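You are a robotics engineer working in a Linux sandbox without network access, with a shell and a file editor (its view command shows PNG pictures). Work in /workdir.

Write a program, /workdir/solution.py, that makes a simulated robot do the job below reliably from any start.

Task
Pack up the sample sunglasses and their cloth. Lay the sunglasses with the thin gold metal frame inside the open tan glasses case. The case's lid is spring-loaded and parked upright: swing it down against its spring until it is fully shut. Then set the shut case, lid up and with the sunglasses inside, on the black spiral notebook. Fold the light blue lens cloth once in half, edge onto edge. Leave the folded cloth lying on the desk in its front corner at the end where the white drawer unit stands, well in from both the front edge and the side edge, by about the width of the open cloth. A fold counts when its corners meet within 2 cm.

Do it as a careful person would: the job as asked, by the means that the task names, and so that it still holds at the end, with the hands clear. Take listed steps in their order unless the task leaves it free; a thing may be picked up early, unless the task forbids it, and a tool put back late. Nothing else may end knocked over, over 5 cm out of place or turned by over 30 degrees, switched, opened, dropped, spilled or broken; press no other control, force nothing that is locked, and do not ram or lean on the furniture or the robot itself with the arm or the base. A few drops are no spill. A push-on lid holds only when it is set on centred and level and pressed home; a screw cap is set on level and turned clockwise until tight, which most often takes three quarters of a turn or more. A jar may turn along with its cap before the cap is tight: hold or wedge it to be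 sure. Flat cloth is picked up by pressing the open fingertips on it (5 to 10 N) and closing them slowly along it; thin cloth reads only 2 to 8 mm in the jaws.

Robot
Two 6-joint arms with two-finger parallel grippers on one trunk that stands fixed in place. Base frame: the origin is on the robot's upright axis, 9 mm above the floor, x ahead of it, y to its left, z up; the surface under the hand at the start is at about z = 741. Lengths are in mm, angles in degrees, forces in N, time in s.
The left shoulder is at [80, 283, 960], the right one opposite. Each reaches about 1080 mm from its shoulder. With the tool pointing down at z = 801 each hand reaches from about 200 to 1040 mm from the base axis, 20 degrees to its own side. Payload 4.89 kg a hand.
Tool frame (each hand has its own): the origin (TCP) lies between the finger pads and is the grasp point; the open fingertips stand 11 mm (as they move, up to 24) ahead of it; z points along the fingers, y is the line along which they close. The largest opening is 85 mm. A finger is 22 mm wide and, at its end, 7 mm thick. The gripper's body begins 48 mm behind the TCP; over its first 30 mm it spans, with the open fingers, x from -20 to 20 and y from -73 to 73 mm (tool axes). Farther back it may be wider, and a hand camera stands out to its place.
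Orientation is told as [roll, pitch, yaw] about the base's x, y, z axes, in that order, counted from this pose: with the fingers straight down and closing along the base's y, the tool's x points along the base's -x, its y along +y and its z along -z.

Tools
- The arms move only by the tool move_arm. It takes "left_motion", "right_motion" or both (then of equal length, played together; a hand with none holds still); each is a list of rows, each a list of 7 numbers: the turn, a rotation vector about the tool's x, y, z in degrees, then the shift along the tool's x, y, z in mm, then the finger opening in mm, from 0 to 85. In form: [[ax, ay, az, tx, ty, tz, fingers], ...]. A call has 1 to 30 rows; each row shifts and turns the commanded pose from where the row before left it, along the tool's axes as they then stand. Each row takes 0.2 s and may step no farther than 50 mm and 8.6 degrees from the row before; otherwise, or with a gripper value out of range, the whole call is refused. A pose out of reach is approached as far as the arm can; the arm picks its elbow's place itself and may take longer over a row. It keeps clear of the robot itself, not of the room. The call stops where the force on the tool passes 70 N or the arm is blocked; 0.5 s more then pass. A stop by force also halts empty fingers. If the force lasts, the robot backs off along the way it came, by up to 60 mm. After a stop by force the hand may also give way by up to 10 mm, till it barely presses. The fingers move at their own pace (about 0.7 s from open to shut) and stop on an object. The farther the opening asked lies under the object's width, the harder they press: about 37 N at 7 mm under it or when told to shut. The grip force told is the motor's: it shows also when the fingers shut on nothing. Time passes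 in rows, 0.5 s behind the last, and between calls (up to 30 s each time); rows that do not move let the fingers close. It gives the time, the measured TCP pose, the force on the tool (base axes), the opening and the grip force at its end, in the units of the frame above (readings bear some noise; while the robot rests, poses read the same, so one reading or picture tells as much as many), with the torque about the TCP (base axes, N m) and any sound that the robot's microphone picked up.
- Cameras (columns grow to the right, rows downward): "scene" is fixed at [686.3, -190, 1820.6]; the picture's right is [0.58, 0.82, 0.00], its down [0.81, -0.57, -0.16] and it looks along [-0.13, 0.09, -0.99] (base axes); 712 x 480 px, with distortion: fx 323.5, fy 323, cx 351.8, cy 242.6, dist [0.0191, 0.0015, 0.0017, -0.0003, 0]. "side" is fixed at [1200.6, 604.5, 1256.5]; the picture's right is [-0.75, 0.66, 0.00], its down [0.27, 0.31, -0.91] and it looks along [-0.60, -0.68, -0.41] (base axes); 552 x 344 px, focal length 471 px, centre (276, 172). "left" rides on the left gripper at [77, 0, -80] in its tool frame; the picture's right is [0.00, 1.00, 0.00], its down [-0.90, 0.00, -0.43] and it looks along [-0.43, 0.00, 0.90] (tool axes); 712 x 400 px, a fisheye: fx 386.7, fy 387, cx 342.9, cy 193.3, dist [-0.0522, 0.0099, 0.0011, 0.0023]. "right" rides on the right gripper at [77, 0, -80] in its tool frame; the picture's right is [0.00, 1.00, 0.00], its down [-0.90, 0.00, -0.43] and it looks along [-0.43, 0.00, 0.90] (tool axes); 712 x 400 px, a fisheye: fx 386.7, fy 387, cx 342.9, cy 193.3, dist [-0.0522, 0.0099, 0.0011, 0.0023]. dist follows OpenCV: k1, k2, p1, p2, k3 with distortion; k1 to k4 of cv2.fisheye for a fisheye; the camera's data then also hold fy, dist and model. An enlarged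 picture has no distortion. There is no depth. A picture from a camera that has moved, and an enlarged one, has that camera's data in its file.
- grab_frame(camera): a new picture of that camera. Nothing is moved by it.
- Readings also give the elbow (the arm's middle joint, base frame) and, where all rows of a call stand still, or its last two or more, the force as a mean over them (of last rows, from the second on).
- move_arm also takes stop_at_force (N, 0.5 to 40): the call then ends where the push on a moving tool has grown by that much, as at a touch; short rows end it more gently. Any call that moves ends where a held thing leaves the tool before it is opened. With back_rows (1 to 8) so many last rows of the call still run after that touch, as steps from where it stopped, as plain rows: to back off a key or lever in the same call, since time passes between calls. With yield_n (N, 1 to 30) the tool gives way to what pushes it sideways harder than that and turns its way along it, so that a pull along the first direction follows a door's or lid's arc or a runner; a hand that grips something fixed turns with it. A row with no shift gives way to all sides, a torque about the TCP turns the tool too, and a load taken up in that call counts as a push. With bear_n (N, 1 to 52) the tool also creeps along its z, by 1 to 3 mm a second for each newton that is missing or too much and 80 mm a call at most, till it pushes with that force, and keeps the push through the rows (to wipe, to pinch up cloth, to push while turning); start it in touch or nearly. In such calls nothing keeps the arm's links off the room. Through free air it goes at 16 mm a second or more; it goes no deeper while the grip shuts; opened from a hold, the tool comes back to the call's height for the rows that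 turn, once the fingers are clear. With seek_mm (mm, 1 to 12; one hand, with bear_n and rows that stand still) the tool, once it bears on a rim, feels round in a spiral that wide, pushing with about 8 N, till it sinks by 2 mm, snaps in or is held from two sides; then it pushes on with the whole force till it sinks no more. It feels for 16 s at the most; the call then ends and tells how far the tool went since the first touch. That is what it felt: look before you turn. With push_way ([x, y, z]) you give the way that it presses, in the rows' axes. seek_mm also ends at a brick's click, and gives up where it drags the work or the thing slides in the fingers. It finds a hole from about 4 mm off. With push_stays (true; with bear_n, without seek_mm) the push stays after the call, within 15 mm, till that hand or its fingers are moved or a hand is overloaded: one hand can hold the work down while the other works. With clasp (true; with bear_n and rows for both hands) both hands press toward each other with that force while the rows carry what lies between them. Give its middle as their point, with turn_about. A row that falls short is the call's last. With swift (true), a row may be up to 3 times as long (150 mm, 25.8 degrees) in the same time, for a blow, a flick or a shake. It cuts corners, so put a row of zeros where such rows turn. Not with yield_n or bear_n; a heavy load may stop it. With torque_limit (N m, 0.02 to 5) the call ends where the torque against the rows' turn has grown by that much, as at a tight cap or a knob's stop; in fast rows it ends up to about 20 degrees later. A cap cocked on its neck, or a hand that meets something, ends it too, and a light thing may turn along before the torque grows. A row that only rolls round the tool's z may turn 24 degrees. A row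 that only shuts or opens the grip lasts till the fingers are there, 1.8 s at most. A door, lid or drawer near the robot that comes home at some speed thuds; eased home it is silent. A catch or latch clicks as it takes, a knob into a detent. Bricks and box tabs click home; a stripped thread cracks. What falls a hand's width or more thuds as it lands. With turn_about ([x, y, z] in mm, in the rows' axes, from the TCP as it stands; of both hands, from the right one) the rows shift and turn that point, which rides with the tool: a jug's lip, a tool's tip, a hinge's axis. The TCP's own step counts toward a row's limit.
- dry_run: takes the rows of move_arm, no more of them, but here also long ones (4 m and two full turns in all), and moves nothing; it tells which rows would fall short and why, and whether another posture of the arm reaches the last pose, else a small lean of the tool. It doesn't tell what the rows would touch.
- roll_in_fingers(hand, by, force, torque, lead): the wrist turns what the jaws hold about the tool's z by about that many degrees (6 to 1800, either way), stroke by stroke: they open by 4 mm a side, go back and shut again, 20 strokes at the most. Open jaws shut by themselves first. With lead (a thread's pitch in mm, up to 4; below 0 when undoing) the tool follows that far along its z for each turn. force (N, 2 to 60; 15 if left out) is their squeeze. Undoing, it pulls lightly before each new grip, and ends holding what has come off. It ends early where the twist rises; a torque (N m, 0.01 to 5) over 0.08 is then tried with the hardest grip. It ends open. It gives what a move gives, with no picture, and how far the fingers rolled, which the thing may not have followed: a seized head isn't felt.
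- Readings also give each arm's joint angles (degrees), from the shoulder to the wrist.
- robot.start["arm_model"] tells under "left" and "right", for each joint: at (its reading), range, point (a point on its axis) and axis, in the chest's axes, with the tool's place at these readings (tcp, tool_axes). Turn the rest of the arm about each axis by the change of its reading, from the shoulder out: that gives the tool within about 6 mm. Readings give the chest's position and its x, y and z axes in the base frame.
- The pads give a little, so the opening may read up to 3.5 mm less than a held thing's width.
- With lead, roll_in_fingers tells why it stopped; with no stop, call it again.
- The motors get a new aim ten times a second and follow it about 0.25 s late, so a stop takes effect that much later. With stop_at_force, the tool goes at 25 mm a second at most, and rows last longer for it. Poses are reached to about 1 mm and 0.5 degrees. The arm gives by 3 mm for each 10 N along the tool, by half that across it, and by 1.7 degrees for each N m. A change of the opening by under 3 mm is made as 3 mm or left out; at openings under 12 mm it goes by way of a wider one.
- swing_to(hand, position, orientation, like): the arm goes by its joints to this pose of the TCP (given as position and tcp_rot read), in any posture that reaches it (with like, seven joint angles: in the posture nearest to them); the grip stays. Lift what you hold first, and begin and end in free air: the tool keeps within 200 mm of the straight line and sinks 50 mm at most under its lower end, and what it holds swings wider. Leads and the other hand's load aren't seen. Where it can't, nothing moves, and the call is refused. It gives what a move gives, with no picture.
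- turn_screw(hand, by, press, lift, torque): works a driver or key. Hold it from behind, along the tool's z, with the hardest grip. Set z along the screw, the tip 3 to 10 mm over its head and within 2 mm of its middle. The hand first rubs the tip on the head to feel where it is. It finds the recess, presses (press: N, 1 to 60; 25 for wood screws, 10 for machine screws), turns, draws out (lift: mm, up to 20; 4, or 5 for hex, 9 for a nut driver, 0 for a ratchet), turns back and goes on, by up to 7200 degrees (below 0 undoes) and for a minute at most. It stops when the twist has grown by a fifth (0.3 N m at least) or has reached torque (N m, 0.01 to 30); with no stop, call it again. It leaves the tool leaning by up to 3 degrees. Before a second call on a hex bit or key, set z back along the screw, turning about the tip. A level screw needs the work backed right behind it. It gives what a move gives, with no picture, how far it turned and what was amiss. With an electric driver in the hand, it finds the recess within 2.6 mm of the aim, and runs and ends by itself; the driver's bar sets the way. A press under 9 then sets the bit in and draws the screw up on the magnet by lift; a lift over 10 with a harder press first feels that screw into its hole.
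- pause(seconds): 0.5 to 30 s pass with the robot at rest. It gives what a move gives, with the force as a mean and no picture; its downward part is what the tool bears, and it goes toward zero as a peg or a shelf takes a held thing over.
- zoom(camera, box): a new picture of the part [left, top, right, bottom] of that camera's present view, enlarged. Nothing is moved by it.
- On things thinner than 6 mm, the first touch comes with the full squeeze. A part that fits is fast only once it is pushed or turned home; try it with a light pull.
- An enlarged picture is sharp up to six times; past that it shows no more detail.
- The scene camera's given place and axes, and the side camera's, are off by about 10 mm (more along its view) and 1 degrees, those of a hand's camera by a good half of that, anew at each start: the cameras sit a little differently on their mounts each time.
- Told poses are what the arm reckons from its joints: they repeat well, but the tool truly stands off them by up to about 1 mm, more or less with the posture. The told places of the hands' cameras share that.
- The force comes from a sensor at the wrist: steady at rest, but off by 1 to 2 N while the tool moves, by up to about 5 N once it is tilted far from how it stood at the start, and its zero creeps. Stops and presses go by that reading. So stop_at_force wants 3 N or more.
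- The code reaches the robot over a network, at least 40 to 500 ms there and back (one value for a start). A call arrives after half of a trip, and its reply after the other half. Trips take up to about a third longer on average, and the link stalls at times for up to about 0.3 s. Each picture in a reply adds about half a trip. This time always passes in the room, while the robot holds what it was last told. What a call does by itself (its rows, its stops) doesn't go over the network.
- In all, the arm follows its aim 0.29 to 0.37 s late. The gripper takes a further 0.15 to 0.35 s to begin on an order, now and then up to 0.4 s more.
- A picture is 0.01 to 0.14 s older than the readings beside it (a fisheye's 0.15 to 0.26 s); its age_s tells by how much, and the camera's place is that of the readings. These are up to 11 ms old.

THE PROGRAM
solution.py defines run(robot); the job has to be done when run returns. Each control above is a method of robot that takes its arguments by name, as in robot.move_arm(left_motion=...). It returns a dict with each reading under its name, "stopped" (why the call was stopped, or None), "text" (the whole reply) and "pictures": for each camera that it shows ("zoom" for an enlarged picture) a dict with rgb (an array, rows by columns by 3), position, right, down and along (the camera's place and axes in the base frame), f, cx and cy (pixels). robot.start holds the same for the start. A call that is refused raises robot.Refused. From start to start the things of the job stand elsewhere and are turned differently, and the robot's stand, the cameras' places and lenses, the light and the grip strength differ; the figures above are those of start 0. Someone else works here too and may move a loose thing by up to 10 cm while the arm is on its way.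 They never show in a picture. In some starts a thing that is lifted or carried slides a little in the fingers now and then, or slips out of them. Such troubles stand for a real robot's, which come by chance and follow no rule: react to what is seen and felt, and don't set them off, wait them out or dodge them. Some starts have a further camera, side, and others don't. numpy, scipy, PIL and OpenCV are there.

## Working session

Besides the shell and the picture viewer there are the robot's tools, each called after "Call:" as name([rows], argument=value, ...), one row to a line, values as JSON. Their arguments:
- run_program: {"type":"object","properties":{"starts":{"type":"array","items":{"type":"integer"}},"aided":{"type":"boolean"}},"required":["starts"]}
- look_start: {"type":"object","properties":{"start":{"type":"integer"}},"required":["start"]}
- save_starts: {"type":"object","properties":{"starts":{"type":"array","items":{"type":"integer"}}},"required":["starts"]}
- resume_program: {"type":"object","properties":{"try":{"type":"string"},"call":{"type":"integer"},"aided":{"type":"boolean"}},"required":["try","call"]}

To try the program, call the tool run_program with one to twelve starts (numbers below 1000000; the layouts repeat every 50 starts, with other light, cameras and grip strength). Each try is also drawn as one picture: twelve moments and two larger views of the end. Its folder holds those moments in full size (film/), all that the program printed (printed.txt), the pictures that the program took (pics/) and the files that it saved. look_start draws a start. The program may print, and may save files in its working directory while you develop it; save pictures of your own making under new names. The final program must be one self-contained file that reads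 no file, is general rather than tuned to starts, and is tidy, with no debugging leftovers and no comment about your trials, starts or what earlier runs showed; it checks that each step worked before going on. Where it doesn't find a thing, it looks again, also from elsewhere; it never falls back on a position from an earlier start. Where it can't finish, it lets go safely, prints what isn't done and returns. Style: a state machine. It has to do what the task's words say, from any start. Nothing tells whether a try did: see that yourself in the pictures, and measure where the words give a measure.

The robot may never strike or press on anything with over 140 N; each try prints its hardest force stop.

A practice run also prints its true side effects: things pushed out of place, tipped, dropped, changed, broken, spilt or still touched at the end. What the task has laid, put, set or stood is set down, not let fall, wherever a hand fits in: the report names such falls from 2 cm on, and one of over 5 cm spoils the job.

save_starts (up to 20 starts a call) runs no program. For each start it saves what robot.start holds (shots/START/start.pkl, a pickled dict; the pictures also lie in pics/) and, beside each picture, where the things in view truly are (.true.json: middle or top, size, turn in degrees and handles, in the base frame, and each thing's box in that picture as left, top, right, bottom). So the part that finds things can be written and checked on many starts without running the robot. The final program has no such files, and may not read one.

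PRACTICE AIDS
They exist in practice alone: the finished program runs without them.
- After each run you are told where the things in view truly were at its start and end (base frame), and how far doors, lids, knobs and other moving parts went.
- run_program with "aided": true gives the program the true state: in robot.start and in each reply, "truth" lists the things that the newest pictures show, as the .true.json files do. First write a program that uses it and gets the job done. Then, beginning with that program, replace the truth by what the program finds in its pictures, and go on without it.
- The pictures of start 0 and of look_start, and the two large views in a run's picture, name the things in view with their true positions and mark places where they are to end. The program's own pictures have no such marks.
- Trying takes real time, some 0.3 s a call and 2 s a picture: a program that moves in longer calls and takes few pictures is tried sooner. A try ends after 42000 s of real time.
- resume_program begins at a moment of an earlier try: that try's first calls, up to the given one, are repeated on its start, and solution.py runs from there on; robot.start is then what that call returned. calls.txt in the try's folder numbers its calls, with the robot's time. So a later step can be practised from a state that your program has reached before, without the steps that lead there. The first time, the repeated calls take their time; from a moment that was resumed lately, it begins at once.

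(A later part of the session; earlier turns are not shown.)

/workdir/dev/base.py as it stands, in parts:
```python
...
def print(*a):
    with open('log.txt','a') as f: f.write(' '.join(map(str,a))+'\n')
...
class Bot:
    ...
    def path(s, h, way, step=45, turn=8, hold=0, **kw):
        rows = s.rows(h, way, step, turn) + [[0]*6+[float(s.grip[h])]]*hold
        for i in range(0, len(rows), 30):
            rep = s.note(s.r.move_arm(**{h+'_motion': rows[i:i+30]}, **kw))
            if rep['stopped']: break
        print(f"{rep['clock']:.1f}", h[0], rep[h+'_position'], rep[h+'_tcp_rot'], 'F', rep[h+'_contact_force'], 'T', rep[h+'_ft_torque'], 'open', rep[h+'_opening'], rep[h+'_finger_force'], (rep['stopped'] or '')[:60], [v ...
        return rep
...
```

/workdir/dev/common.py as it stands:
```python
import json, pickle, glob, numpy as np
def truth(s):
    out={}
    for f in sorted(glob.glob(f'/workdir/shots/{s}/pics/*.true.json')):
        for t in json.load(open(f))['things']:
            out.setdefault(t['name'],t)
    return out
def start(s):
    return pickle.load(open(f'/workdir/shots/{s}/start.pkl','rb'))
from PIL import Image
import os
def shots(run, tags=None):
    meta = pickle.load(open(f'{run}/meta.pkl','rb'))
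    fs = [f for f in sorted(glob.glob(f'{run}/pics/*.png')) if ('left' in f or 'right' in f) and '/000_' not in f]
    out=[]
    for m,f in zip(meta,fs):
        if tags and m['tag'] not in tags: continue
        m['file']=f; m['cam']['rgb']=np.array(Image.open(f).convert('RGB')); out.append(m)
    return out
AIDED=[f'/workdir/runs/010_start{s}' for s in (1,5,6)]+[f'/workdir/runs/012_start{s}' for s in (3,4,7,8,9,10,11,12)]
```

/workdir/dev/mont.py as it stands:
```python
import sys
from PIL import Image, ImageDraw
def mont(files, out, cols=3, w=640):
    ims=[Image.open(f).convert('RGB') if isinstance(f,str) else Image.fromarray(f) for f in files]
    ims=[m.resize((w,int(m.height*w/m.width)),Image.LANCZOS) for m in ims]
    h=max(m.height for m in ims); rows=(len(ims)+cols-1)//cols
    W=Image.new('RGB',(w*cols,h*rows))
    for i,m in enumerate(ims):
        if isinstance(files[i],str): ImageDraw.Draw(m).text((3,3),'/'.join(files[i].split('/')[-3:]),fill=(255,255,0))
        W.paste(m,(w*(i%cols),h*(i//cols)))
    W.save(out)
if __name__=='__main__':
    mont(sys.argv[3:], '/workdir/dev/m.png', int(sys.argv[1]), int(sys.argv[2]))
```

View /workdir/dev/m.png

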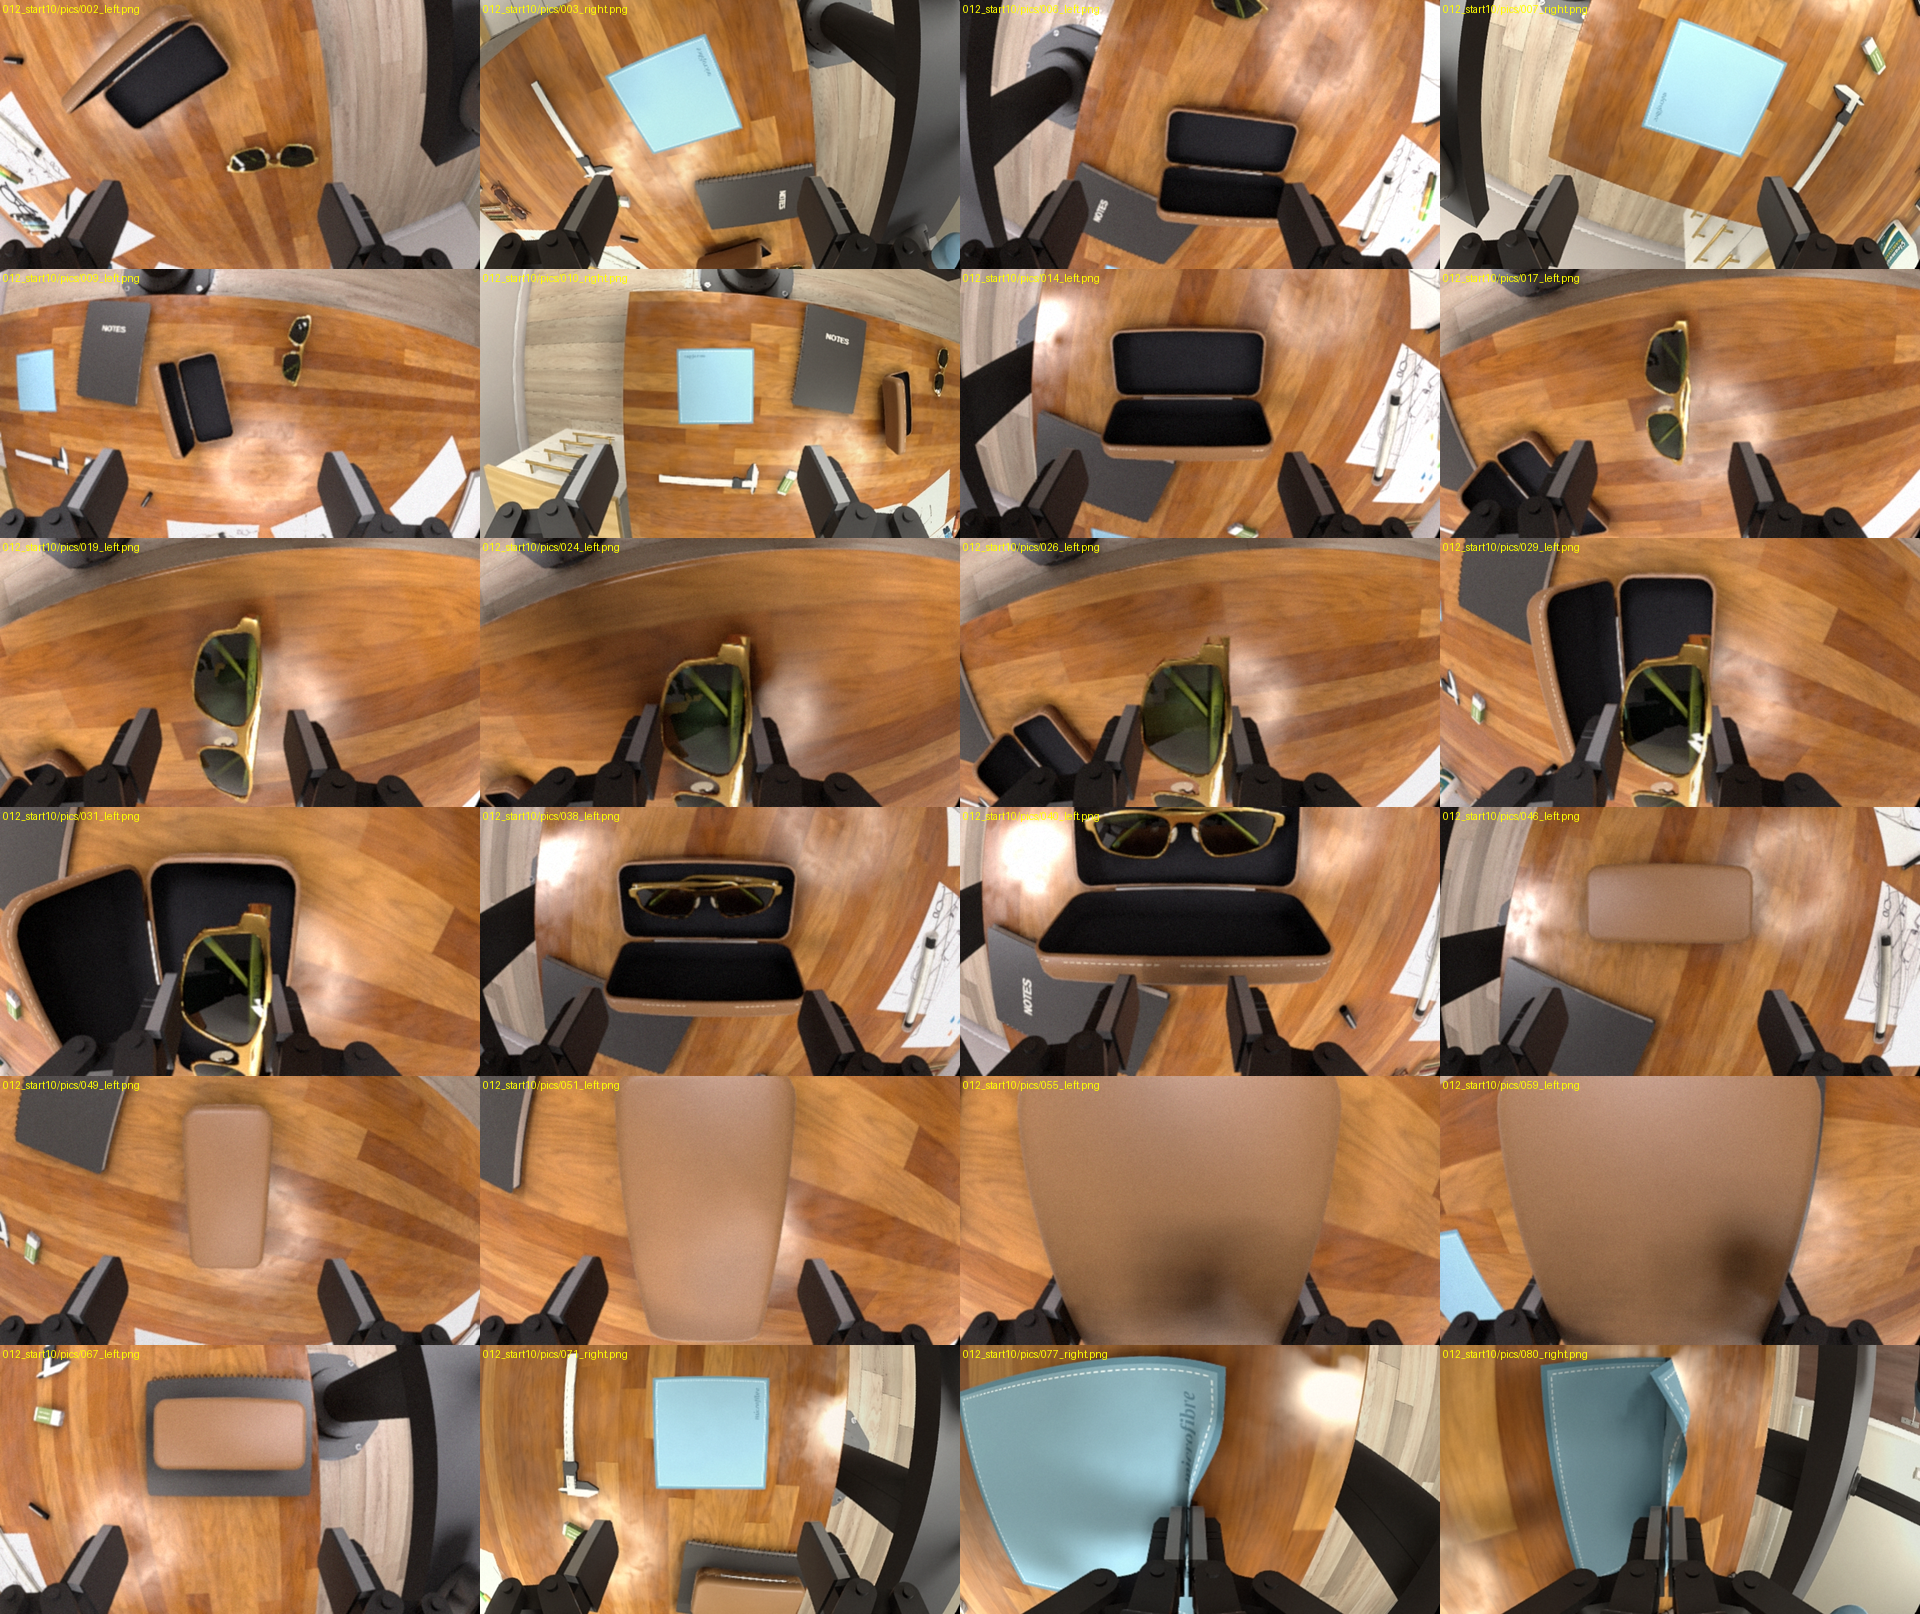

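```bash
mkdir -p /workdir/src && cd /workdir && cat > src/10_geometry.py <<'EOF'
import itertools
from collections import Counter, namedtuple

import cv2
import numpy as np
from scipy.optimize import least_squares
from scipy.spatial.transform import Rotation

UP = np.array([0.0, 0.0, 1.0])
TOOL_DOWN = np.diag([-1.0, 1.0, -1.0])
CAMERA_AT = np.array([77.0, 0.0, -80.0])


def wrap(angle, period=360.0):
    return (angle + period / 2) % period - period / 2


def heading(yaw):
    return np.array([np.cos(np.radians(yaw)), np.sin(np.radians(yaw)), 0.0])


def turn(vector):
    return Rotation.from_rotvec(vector, degrees=True).as_matrix()


def tool_axes(roll, pitch, yaw):
    return Rotation.from_euler("xyz", [roll, pitch, yaw], degrees=True).as_matrix() @ TOOL_DOWN


def tip_ahead(opening):
    """How far the fingertips stand ahead of the TCP at this opening."""
    return float(np.interp(opening, [0, 20, 40, 55, 70, 85], [23.1, 23.4, 21.6, 19.0, 15.4, 10.2]))


def finger_hull(opening, side, margin=0.0):
    """Corner points of one finger with its links, in the tool frame."""
    tip, inner = tip_ahead(opening) + margin, opening / 2 - margin
    sections = [(tip, 11, inner, opening / 2 + 7), (tip - 38, 11, inner, opening / 2 + 14)]
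    links = [(tip - 40, 14, inner, opening / 2 + 24), (-55, 20, inner - 8, opening / 2 + 35), (-90, 20, 0, 73)]
    return [np.array([[sx * (x + margin), side * y, z] for z, x, y0, y1 in part for sx in (-1, 1)
                      for y in (y0, y1 + margin)]) for part in (sections, links)]


class View:
    """A picture from a hand camera, with the camera's place corrected for how it sits on its mount."""

    def __init__(self, picture, tcp, axes, opening, mount):
        self.picture, self.tcp, self.tool, self.opening = picture, tcp, axes, opening
        self.rgb = np.asarray(picture["rgb"], np.float32)
        self.focal = np.array([picture["f"], picture.get("fy", picture["f"])])
        self.centre = np.array([picture["cx"], picture["cy"]])
        self.angles = np.linspace(0, 1.5, 300)
        k = picture["dist"]
        self.radii = self.angles * np.polyval([k[3], k[2], k[1], k[0], 1], self.angles ** 2)
        self.remount(mount)
        self.clear = np.ones(self.rgb.shape[:2], np.float32)
        for side in (-1, 1):
            for part in finger_hull(opening, side, 3 if mount.any() else 9):
                corners = self.project(tcp + part @ axes.T).astype(np.int32)
                cv2.fillConvexPoly(self.clear, cv2.convexHull(corners), 0)

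    def remount(self, mount):
        told = np.column_stack([self.picture[name] for name in ("right", "down", "along")])
        self.position = self.picture["position"] + self.tool @ mount[:3]
        self.axes = turn(self.tool @ mount[3:]) @ told

    def project(self, points):
        local = (points - self.position) @ self.axes
        across = np.hypot(local[..., 0], local[..., 1]) + 1e-9
        radius = np.interp(np.arctan2(across, local[..., 2]), self.angles, self.radii)
        return self.centre + self.focal * local[..., :2] * (radius / across)[..., None]

    def onto(self, pixels, z):
        """Where the rays through these pixels meet the level z."""
        flat = (pixels - self.centre) / self.focal
        radius = np.linalg.norm(flat, axis=-1, keepdims=True) + 1e-9
        angle = np.interp(radius, self.radii, self.angles)
        rays = np.concatenate([flat / radius * np.sin(angle), np.cos(angle)], -1) @ self.axes.T
        return self.position + rays * (z - self.position[2]) / np.minimum(rays[..., 2:], -1e-3)

    def sample(self, image, points):
        """The image's values at a 2-D array of points, and which of these are in sight."""
        pixels = self.project(points).astype(np.float32)
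        values = cv2.remap(image, pixels, None, cv2.INTER_LINEAR, borderMode=cv2.BORDER_REPLICATE)
        return values, cv2.remap(self.clear, pixels, None, cv2.INTER_LINEAR) > 0.99


def level_grid(centre, z, half, cell):
    """Points of a level square; along a row x grows, down a column y."""
    steps = np.arange(-round(half / cell), round(half / cell) + 1) * cell
    x, y = np.meshgrid(centre[0] + steps, centre[1] + steps)
    return np.dstack([x, y, np.full(x.shape, z, float)])


def grain_matches(first, second, centre, z, reach):
    """Pixels of two views that show the same spots of the desk top."""
    grid, half = level_grid(centre, z, 330, 1.0), 20
    plans, usable = [], []
    for view in (first, second):
        plan, seen = view.sample(np.log(view.rgb[..., :2].sum(-1) + 30), grid)
        grain = cv2.GaussianBlur(plan, (0, 0), 1.3) - cv2.GaussianBlur(plan, (0, 0), 6)
        plans.append(np.tanh(grain / 0.06))
        usable.append(cv2.erode(seen.astype(np.uint8), np.ones((2 * half + 13,) * 2), borderValue=0))
    both = usable[0] & usable[1]
    edge = half + reach
    both[:edge], both[-edge - 1:], both[:, :edge], both[:, -edge - 1:] = 0, 0, 0, 0
    corners = cv2.goodFeaturesToTrack(plans[0], 400, 0.005, 14, mask=both, blockSize=15)
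    here, there = [], []
    for column, row in [] if corners is None else corners[:, 0].astype(int):
        patch = plans[0][row - half:row + half + 1, column - half:column + half + 1]
        area = plans[1][row - edge:row + edge + 1, column - edge:column + edge + 1]
        likeness = cv2.matchTemplate(area, patch, cv2.TM_CCOEFF_NORMED)
        _, best, _, (u, v) = cv2.minMaxLoc(likeness)
        if best > 0.6 and 0 < u < 2 * reach and 0 < v < 2 * reach:
            shift = [at - reach + (c - a) / (2 * (2 * best - a - c) + 1e-9)
                     for at, (a, _, c) in ((u, likeness[v, u - 1:u + 2]), (v, likeness[v - 1:v + 2, u]))]
            here.append(grid[row, column])
            there.append(grid[row, column] + [*shift, 0])
    return first.project(np.reshape(here, (-1, 3))), second.project(np.reshape(there, (-1, 3)))


def calibrate(views, centre, z, z_doubt):
    """The camera's mount error and the desk's height that make these views of the desk agree.

    Also tells on how many spots they agree."""
    guess = np.array([0, 0, 0, 0, 0, 0, z], float)
    doubt = np.array([4, 4, 5, 0.5, 0.5, 0.5, z_doubt])
    state, agreeing = guess.copy(), 0

    def gaps(trial):
        for view in views:
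            view.remount(trial[:6])
        return np.concatenate([(a.onto(p, trial[6]) - b.onto(q, trial[6]))[:, :2] for a, b, p, q in pairs])

    for reach, scales in ((36, (6, 2, 0.8)), (8, (1.0, 0.4))):
        pairs = [(a, b, *grain_matches(a, b, centre, state[6], reach)) for a, b in itertools.combinations(views, 2)]
        for scale in scales:
            state = least_squares(lambda trial: np.append(gaps(trial), 0.5 * scale * (trial - guess) / doubt),
                                  state, loss="cauchy", f_scale=scale, x_scale=doubt).x
        agreeing = int((np.linalg.norm(gaps(state), axis=1) < 1.0).sum())
    return state[:6], state[6], agreeing
EOF
cat > dev/lib.py <<'EOF'
import sys, glob, time
sys.path.insert(0,'/workdir/dev')
from common import *
from mont import mont
for _f in sorted(glob.glob('/workdir/src/*.py')): exec(compile(open(_f).read(), _f, 'exec'))
np.set_printoptions(precision=2, suppress=True, linewidth=200)
def mkview(m, mount=np.zeros(6)):
    return View(m['cam'], np.array(m['pos']), tool_axes(*m['rot']), m['opening'], mount)
EOF
cat > dev/t2.py <<'EOF'
from lib import *
out={}
for run in AIDED:
    S=shots(run)
    for h,c in (('left',[470,330]),('right',[450,-170])):
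        ms=[m for m in S if m['hand']==h and m['tag'] in('cal1','cal2','survey')]
        vs=[mkview(m) for m in ms]; t=time.time()
        mount,z,n=calibrate(vs,c,750,12)
        z0=ms[-1]['truth']['notebook']['foot_top_z'][0]
        out[run,h]=(mount,z)
        print(run[-11:],h,mount,'z err %.1f'%(z-z0),n,'%.1fs'%(time.time()-t))
pickle.dump(out,open('/workdir/dev/cal.pkl','wb'))
EOF
cd dev && python3 t2.py
```

```text
/010_start1 left [-4.88 -0.82 -1.93 -0.38  0.57 -0.72] z err -3.1 176 0.7s
/010_start1 right [-6.65 -2.32  3.37 -0.17 -0.01 -0.59] z err 0.4 252 0.6s
/010_start5 left [-3.9  -2.08  6.13 -0.29 -0.13  0.23] z err 0.1 122 0.6s
/010_start5 right [-8.91 -2.42 16.22  0.11 -0.43 -0.43] z err -0.0 260 0.6s
/010_start6 left [-0.81  1.55 -6.81  0.03  0.52  0.34] z err 0.8 240 0.7s
/010_start6 right [  1.45  -3.8  -11.97  -0.31  -0.42  -0.27] z err 0.5 319 0.6s
/012_start3 left [-13.26  -2.45   7.86   0.32   0.05  -0.61] z err -0.5 251 0.6s
/012_start3 right [-2.1   0.62  5.05 -0.61 -0.23  0.03] z err -1.6 303 0.6s
/012_start4 left [-3.42  2.38  5.04 -0.3   0.06 -0.18] z err -0.4 221 0.6s
/012_start4 right [-5.23  0.85  3.5  -0.51  0.23 -0.35] z err 2.2 280 0.6s
/012_start7 left [ 0.24 -0.77 -5.63  0.39 -0.53 -0.29] z err 0.4 258 0.6s
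/012_start7 right [ 0.71 -1.24  7.62 -0.02 -0.23 -0.46] z err -0.7 245 0.6s
/012_start8 left [-2.81 -0.21 -1.32  0.17  0.39 -0.15] z err 1.4 295 0.6s
/012_start8 right [ 7.41 -5.63 -7.32  0.28  0.17  0.49] z err -0.5 244 0.6s
/012_start9 left [ 1.14 -3.81  2.28 -0.29 -0.45 -0.22] z err -2.0 274 0.6s
/012_start9 right [-9.45 -0.85  7.12 -0.42 -0.26 -0.61] z err -0.3 281 0.6s
012_start10 left [-7.22  5.12  6.4   0.32  0.28 -0.24] z err 3.0 201 0.7s
012_start10 right [-3.77 -0.33  5.51  0.22 -0.47 -0.59] z err -0.8 269 0.6s
012_start11 left [ 4.78  3.42 -5.86  0.09  0.47  0.3 ] z err 1.0 238 0.6s
012_start11 right [-2.59  2.05  7.11 -0.17  0.33 -0.27] z err 0.7 262 0.6s
012_start12 left [-13.06   0.89   7.14   0.11  -0.29   0.37] z err 1.4 312 0.6s
012_start12 right [-2.09 -0.74  2.72  0.03 -0.24 -0.21] z err 0.6 259 0.6s
```

```bash
cd /workdir/dev && cat > t3.py <<'EOF'
from lib import *
cal=pickle.load(open('cal.pkl','rb'))
def rr(a,b,r,n=6):
    pts=[]
    for k,(sx,sy) in enumerate(((1,1),(-1,1),(-1,-1),(1,-1))):
        for t in np.linspace(0,90,n): pts.append(np.array([sx*(a-r),sy*(b-r),0])+r*heading(90*k+t))
    return np.array(pts)
ims=[]
for run in [AIDED[i] for i in (0,1,3,8)]:
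    for m in shots(run,('case','glow','clow','cloth')):
        mount,z=cal[run,m['hand']]; v=mkview(m,mount); z0=m['truth']['notebook']['foot_top_z'][0]
        im=m['cam']['rgb'].copy()
        def poly(P,c): cv2.polylines(im,[np.round(v.project(P)*16).astype(np.int32)],True,c,1,cv2.LINE_AA,4)
        t=m['truth']['tan glasses case']; poly(rr(80,35,12)@turn([0,0,t['yaw']]).T+[*t['centre'][:2],z0+22],(0,255,0))
        co=np.array(m['truth']['lens cloth']['own_corners']); poly(co,(255,0,0))
        for s in(-1,1):
            for part in finger_hull(m['opening'],s):
                cv2.polylines(im,[cv2.convexHull(v.project(v.tcp+part@v.tool.T).astype(np.int32))],True,(0,255,255),1)
        ims.append(im)
mont(ims,'m.png',4,500)
EOF
python3 t3.py
```

```text
(no output)
```

View /workdir/dev/m.png

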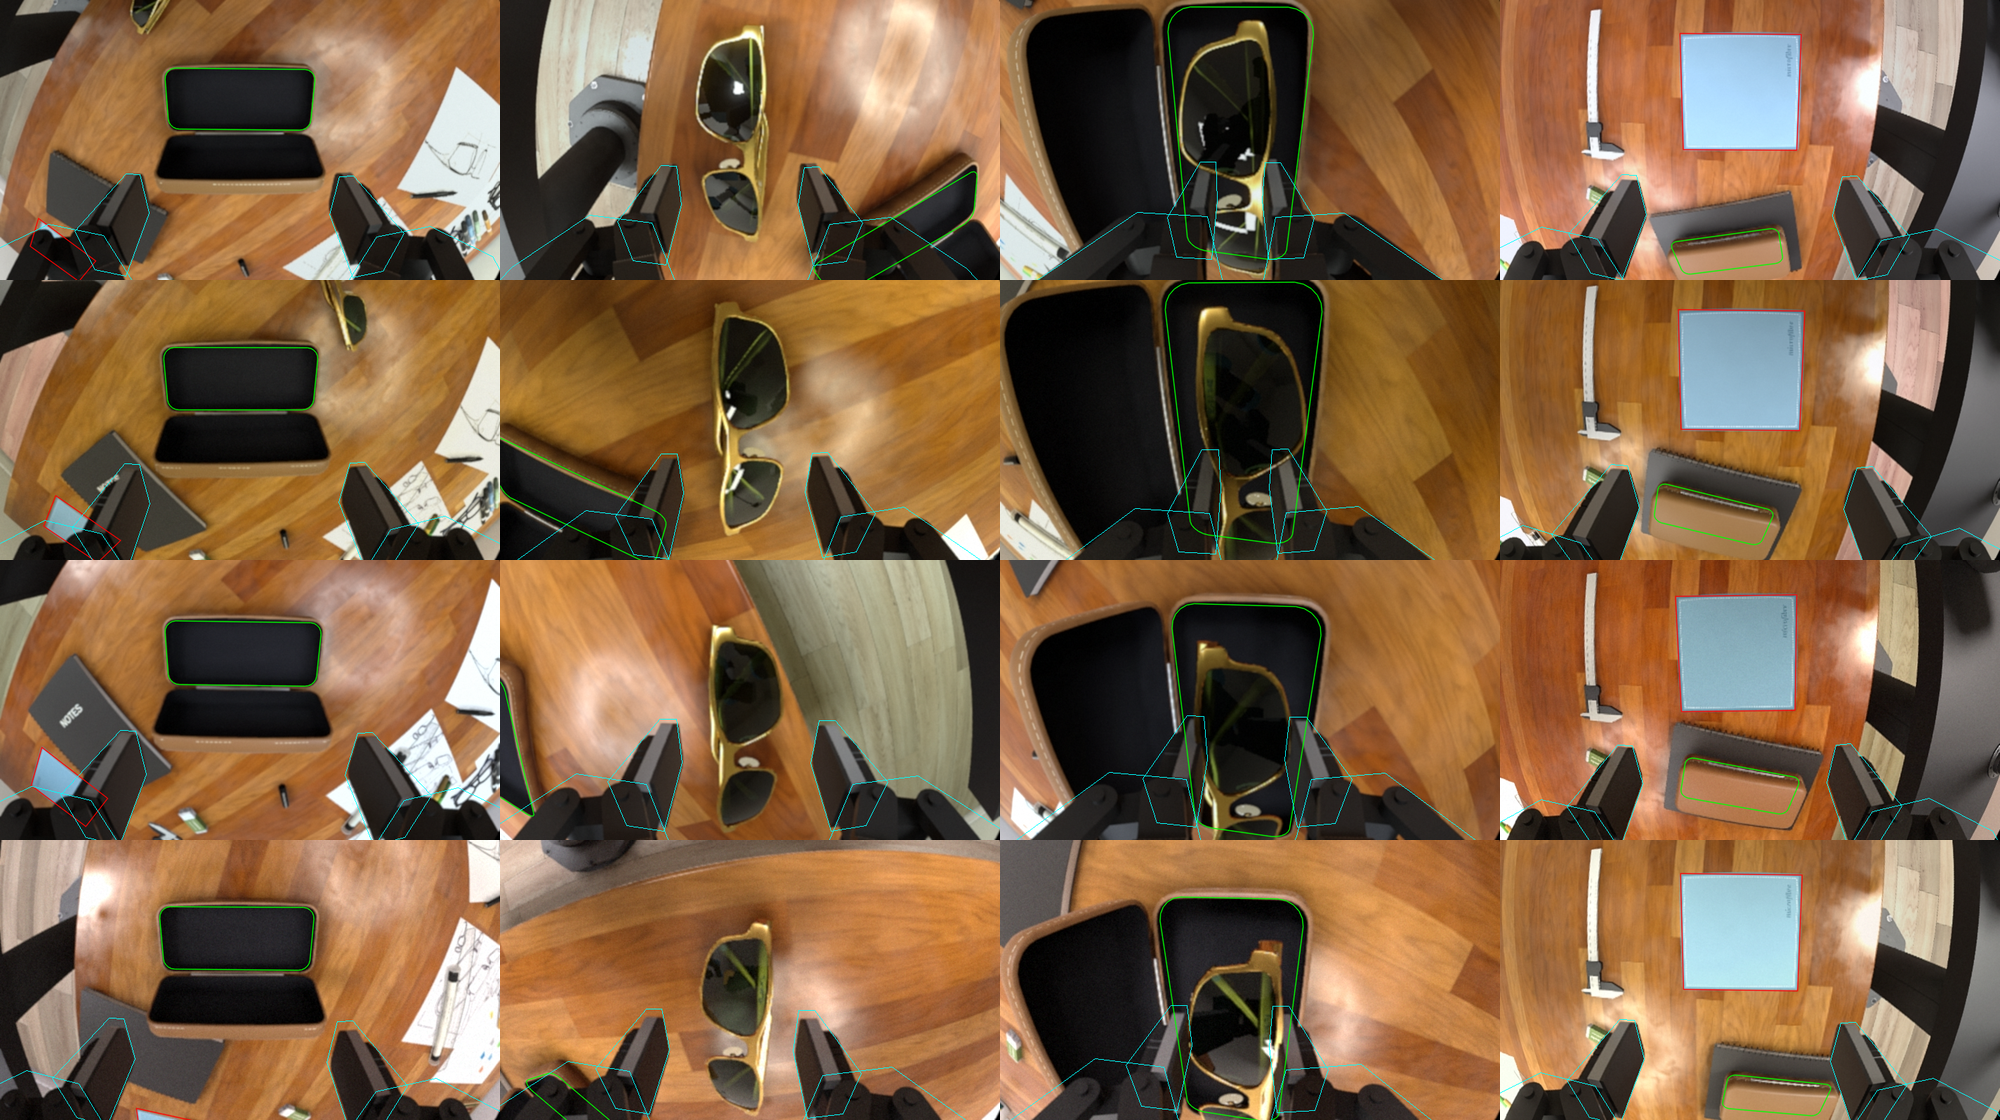

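```bash
cd /workdir/dev && cat > t4.py <<'EOF'
from lib import *
cal={}
for run in AIDED:
    S=shots(run)
    for h,c in (('left',[470,330]),('right',[450,-170])):
        ms=[m for m in S if m['hand']==h and m['tag'] in('cal1','cal2','survey')]
        z0=ms[-1]['truth']['notebook']['foot_top_z'][0]
        mount,z,n=calibrate([mkview(m) for m in ms],c,z0,0.01); cal[run,h]=(mount,z0)
pickle.dump(cal,open('cal.pkl','wb'))
ims=[]
for run in [AIDED[i] for i in (0,2,7,8)]:
    for m in shots(run,('survey','ghover','glow')):
        if m['hand']!='left': continue
        mount,z=cal[run,m['hand']]; v=mkview(m,mount)
        t=m['truth']['gold sunglasses']
        if m['tag']=='glow': print(t)
        x,y=np.meshgrid(np.arange(-80,80,.25),np.arange(35,-35,-.25))
        P=np.dstack([x,y,x*0+22])@turn([0,0,t['yaw']]).T+[*t['centre'][:2],z]
        im=v.sample(v.rgb,P)[0].astype(np.uint8)
        im[20::40,::4]=255; im[::4,::40]=255; im[140,:]=(0,255,255); im[:,320]=(0,255,255)
        ims.append(im)
mont(ims,'m.png',3,640)
EOF
python3 t4.py
```

```text
{'name': 'gold sunglasses', 'centre': [328.0, 470.0, 771.0], 'size': [141.0, 36.0, 19.0], 'yaw': -69.0, 'tilt': 1, 'foot_top_z': [760.0, 783.0]}
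{'name': 'gold sunglasses', 'centre': [396.0, 487.0, 758.0], 'size': [141.0, 36.0, 19.0], 'yaw': -66.0, 'tilt': 1, 'foot_top_z': [746.0, 769.0]}
{'name': 'gold sunglasses', 'centre': [308.0, 347.0, 767.0], 'size': [141.0, 36.0, 19.0], 'yaw': -106.0, 'tilt': 1, 'foot_top_z': [756.0, 778.0]}
{'name': 'gold sunglasses', 'centre': [446.0, 453.0, 756.0], 'size': [141.0, 36.0, 19.0], 'yaw': -12.0, 'tilt': 1, 'foot_top_z': [745.0, 768.0]}
```

View /workdir/dev/m.png

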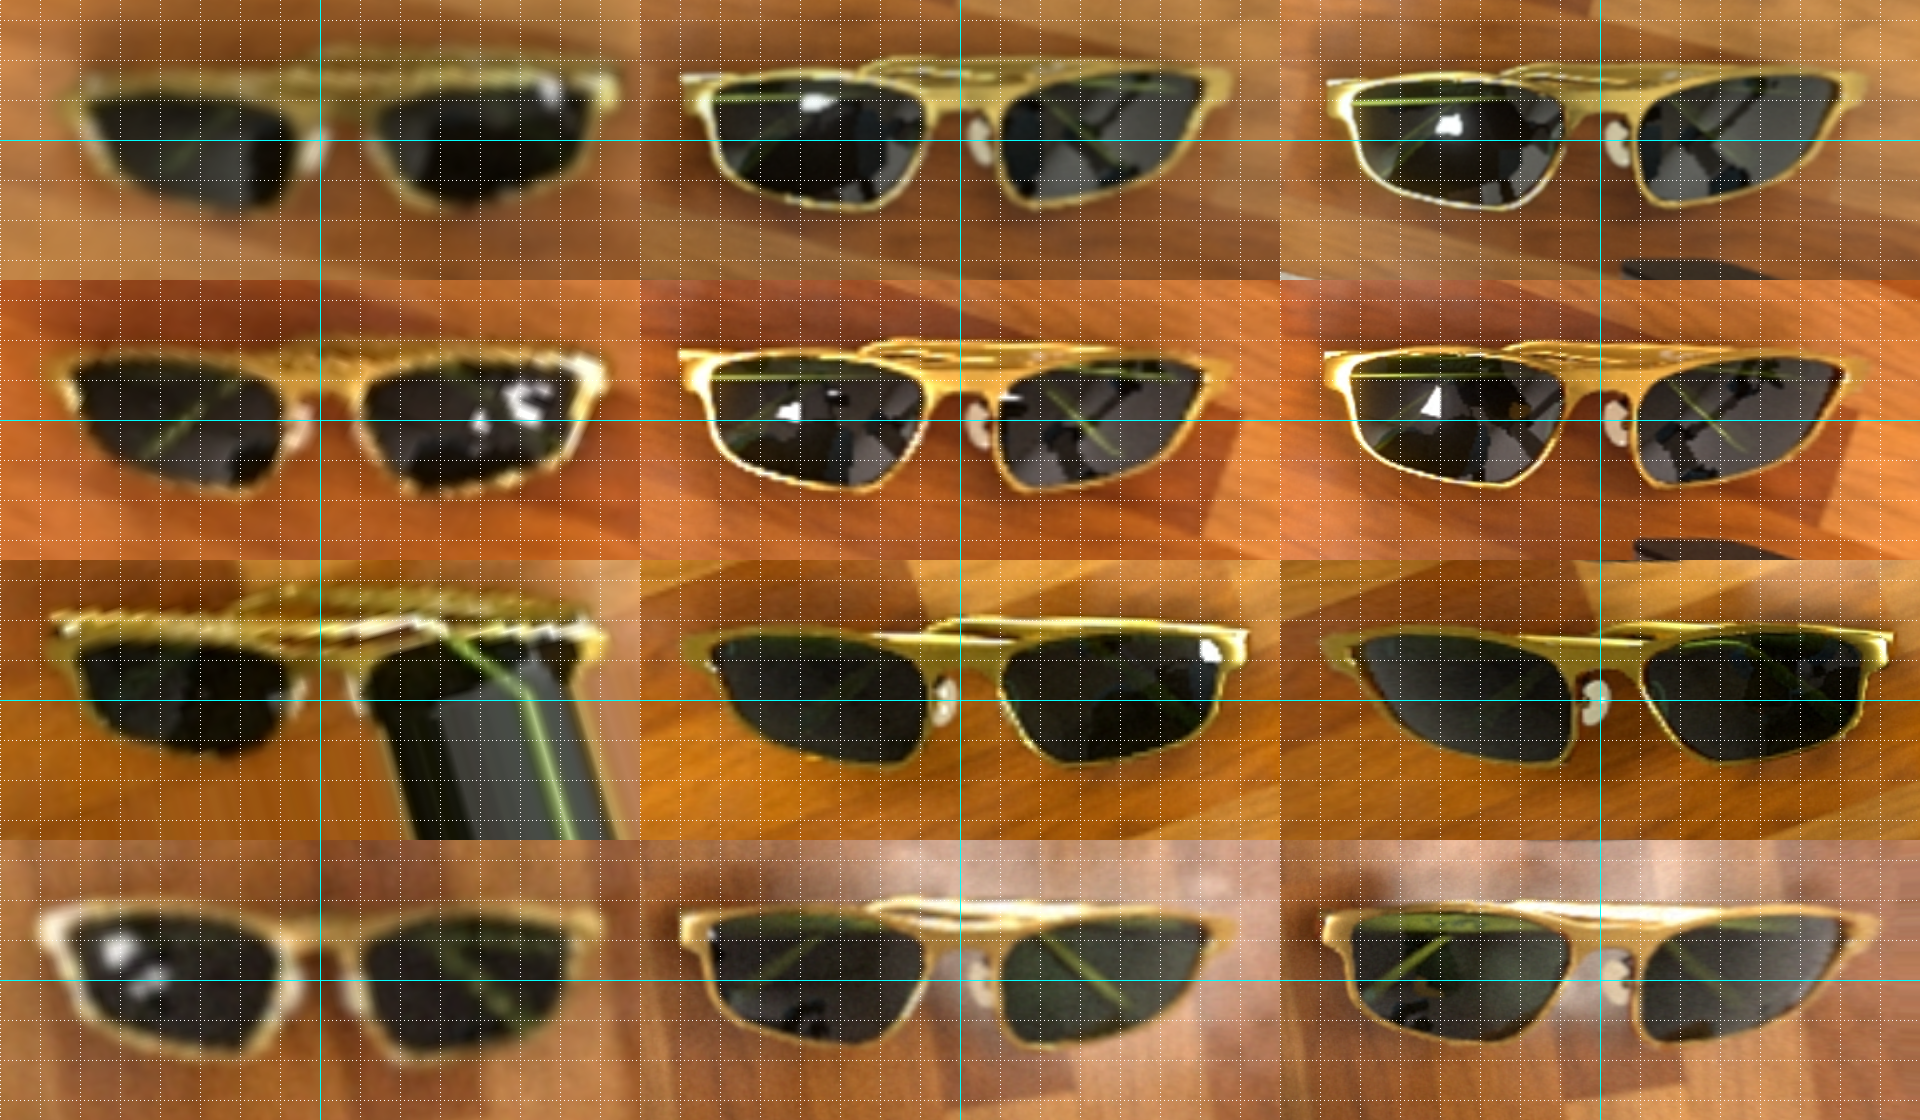

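```bash
cd /workdir/dev && cat >> lib.py <<'EOF'
def startviews(S=range(40), hands=('left','right')):
    for s in S:
        st=start(s); T=truth(s)
        for h in hands:
            v=View(st['pictures'][h], np.array(st[h+'_position']), tool_axes(*st[h+'_tcp_rot']), 85, np.zeros(6))
            yield f'{s}{h[0]}', v, T, T['notebook']['foot_top_z'][0]
def runviews(tags=None, runs=AIDED, hands=('left','right')):
    cal=pickle.load(open('/workdir/dev/cal.pkl','rb'))
    for run in runs:
        for m in shots(run,tags):
            if m['hand'] not in hands: continue
            mount,z=cal[run,m['hand']]
            yield run.split('start')[-1]+m['hand'][0]+'_'+m['tag'], mkview(m,mount), m['truth'], z
EOF
cat > t5.py <<'EOF'
from lib import *
rows=[]
for n,v,T,z in startviews():
    r,g,b=v.rgb.transpose(2,0,1); wood=(r>1.15*g)&(r>1.6*b)&(r>70)
    ref=np.median(v.rgb[wood],0); row=[ref]
    for name,pts in (('notebook',[[0,0,13],[40,0,13],[-40,0,13],[0,-70,13],[0,80,13]]),('lens cloth',[[0,0,0],[30,30,0],[-30,30,0]]),('tan glasses case',[[0,-10,22],[30,-10,22],[-30,-10,22]]),('gold sunglasses',[[35,0,22],[-35,0,22]])):
        t=T[name]; P=np.array(pts)@turn([0,0,t.get('yaw',0)]).T+[*t['centre'][:2],z]
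        c,s=v.sample(v.rgb,P[None]); row.append(np.median(c[s],0) if s.any() else np.full(3,np.nan))
    row.append(np.median(v.rgb[v.clear==0],0))
    rows.append(row)
A=np.array(rows); ref=A[:,0]
for i,n in enumerate('wood notebook cloth case lens finger'.split()):
    c=A[:,i]; q=lambda a: np.nanpercentile(a,[0,5,50,95,100])
    print(n,'R',q(c[:,0]),'warm',q((c[:,0]-c[:,2])/(ref[:,0]-ref[:,2])),'bright',q(c[:,0]/ref[:,0]),'rg',q((c[:,0]-c[:,1])/(c[:,0]+c[:,1])),'rb',q((c[:,0]-c[:,2])/(c[:,0]+c[:,2])))
mont([v.rgb.astype(np.uint8) for n,v,T,z in runviews(('survey',))],'m.png',4,500)
EOF
python3 t5.py
```

```text
wood R [131.   135.95 167.   196.1  212.  ] warm [1. 1. 1. 1. 1.] bright [1. 1. 1. 1. 1.] rg [0.18 0.2  0.25 0.3  0.32] rb [0.44 0.46 0.56 0.64 0.73]
notebook R [ 56.79  65.17  78.79  99.31 110.35] warm [-0.2  -0.02  0.08  0.13  0.19] bright [0.38 0.41 0.47 0.56 0.77] rg [-0.07 -0.02  0.03  0.07  0.1 ] rb [-0.12 -0.02  0.06  0.12  0.16]
cloth R [102.7  113.   133.96 177.78 198.7 ] warm [-0.89 -0.74 -0.45 -0.29 -0.16] bright [0.7  0.73 0.82 0.94 1.  ] rg [-0.19 -0.16 -0.11 -0.07 -0.05] rb [-0.26 -0.24 -0.17 -0.11 -0.07]
case R [ 18.09  28.49  39.89 168.48 197.41] warm [-0.08 -0.06  0.    0.74  0.81] bright [0.1  0.19 0.23 1.08 1.34] rg [-0.07 -0.02  0.03  0.3   0.41] rb [-0.14 -0.09  0.    0.68  0.76]
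lens R [ 19.47  25.04  55.4  170.22 201.56] warm [-0.12  0.03  0.11  0.63  0.91] bright [0.14 0.16 0.34 0.92 1.3 ] rg [-0.02 -0.    0.07  0.23  0.25] rb [-0.03  0.01  0.27  0.53  0.57]
finger R [ 92.  107.8 146.5 183.1 204. ] warm [0.27 0.55 0.77 0.92 0.95] bright [0.5  0.73 0.9  1.02 1.07] rg [0.08 0.15 0.21 0.28 0.31] rb [0.23 0.34 0.45 0.54 0.58]
```

View /workdir/dev/m.png

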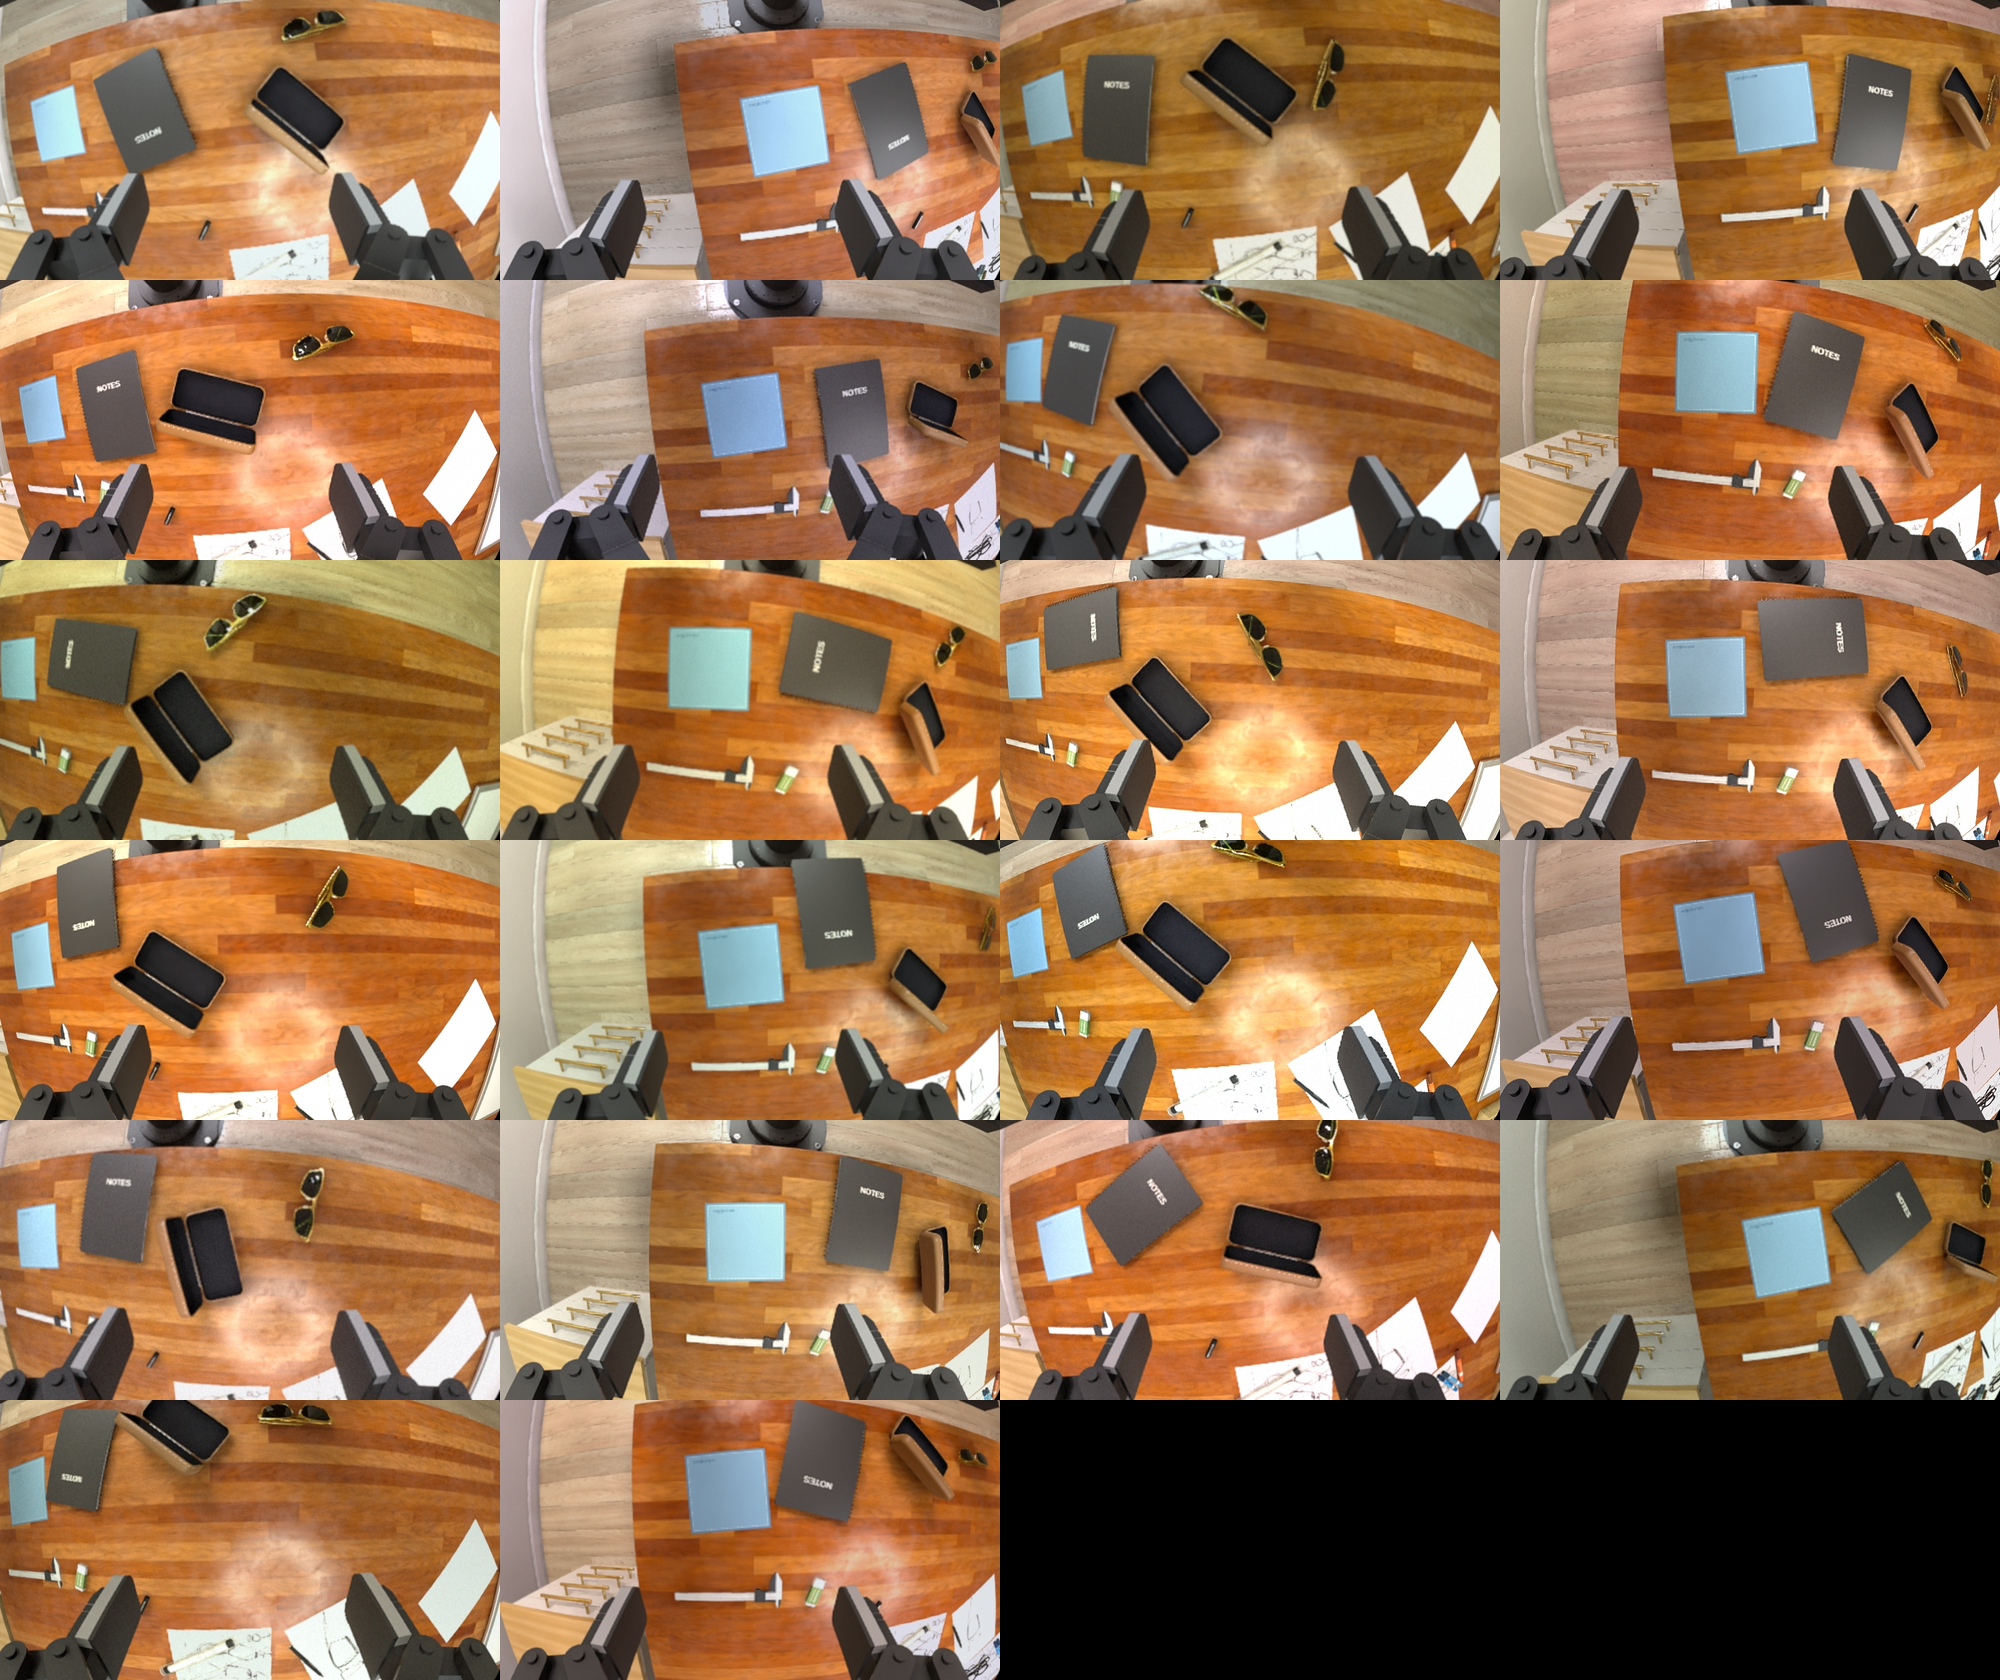

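```bash
cd /workdir/dev && cat > t6.py <<'EOF'
from lib import *
ims=[]
def grid(im):
    im=im.astype(np.uint8); im[0::30,::4]=255; im[::4,::30]=255; return im
x,y=np.meshgrid(np.arange(-100,100,1/3),np.arange(50,-50,-1/3))
for n,v,T,z in runviews(('case','shut','shover','slow','set'),[AIDED[i] for i in (0,1,8)]):
    t=T['tan glasses case']; M=turn([0,0,t['yaw']]).T; c=np.array([*t['centre'][:2],z])
    if 'case' in n:
        ims.append(grid(v.sample(v.rgb,np.dstack([x,y,x*0+22])@M+c)[0]))
        a=np.radians(100); r=39.5-y
        ims.append(grid(v.sample(v.rgb,np.dstack([x,39.5-r*np.cos(a),22+r*np.sin(a)])@M+c)[0]))
    else:
        ims.append(grid(v.sample(v.rgb,np.dstack([x,y,x*0+34+13*('set' in n)])@M+c)[0]))
    print(n,end=' ')
mont(ims,'m.png',3,600)
EOF
python3 t6.py
```

```text
1l_case 1l_shut 1l_shover 1l_slow 1l_set 5l_case 5l_shut 5l_shover 5l_slow 5l_set 10l_case 10l_shut 10l_shover 10l_slow 10l_set 
```

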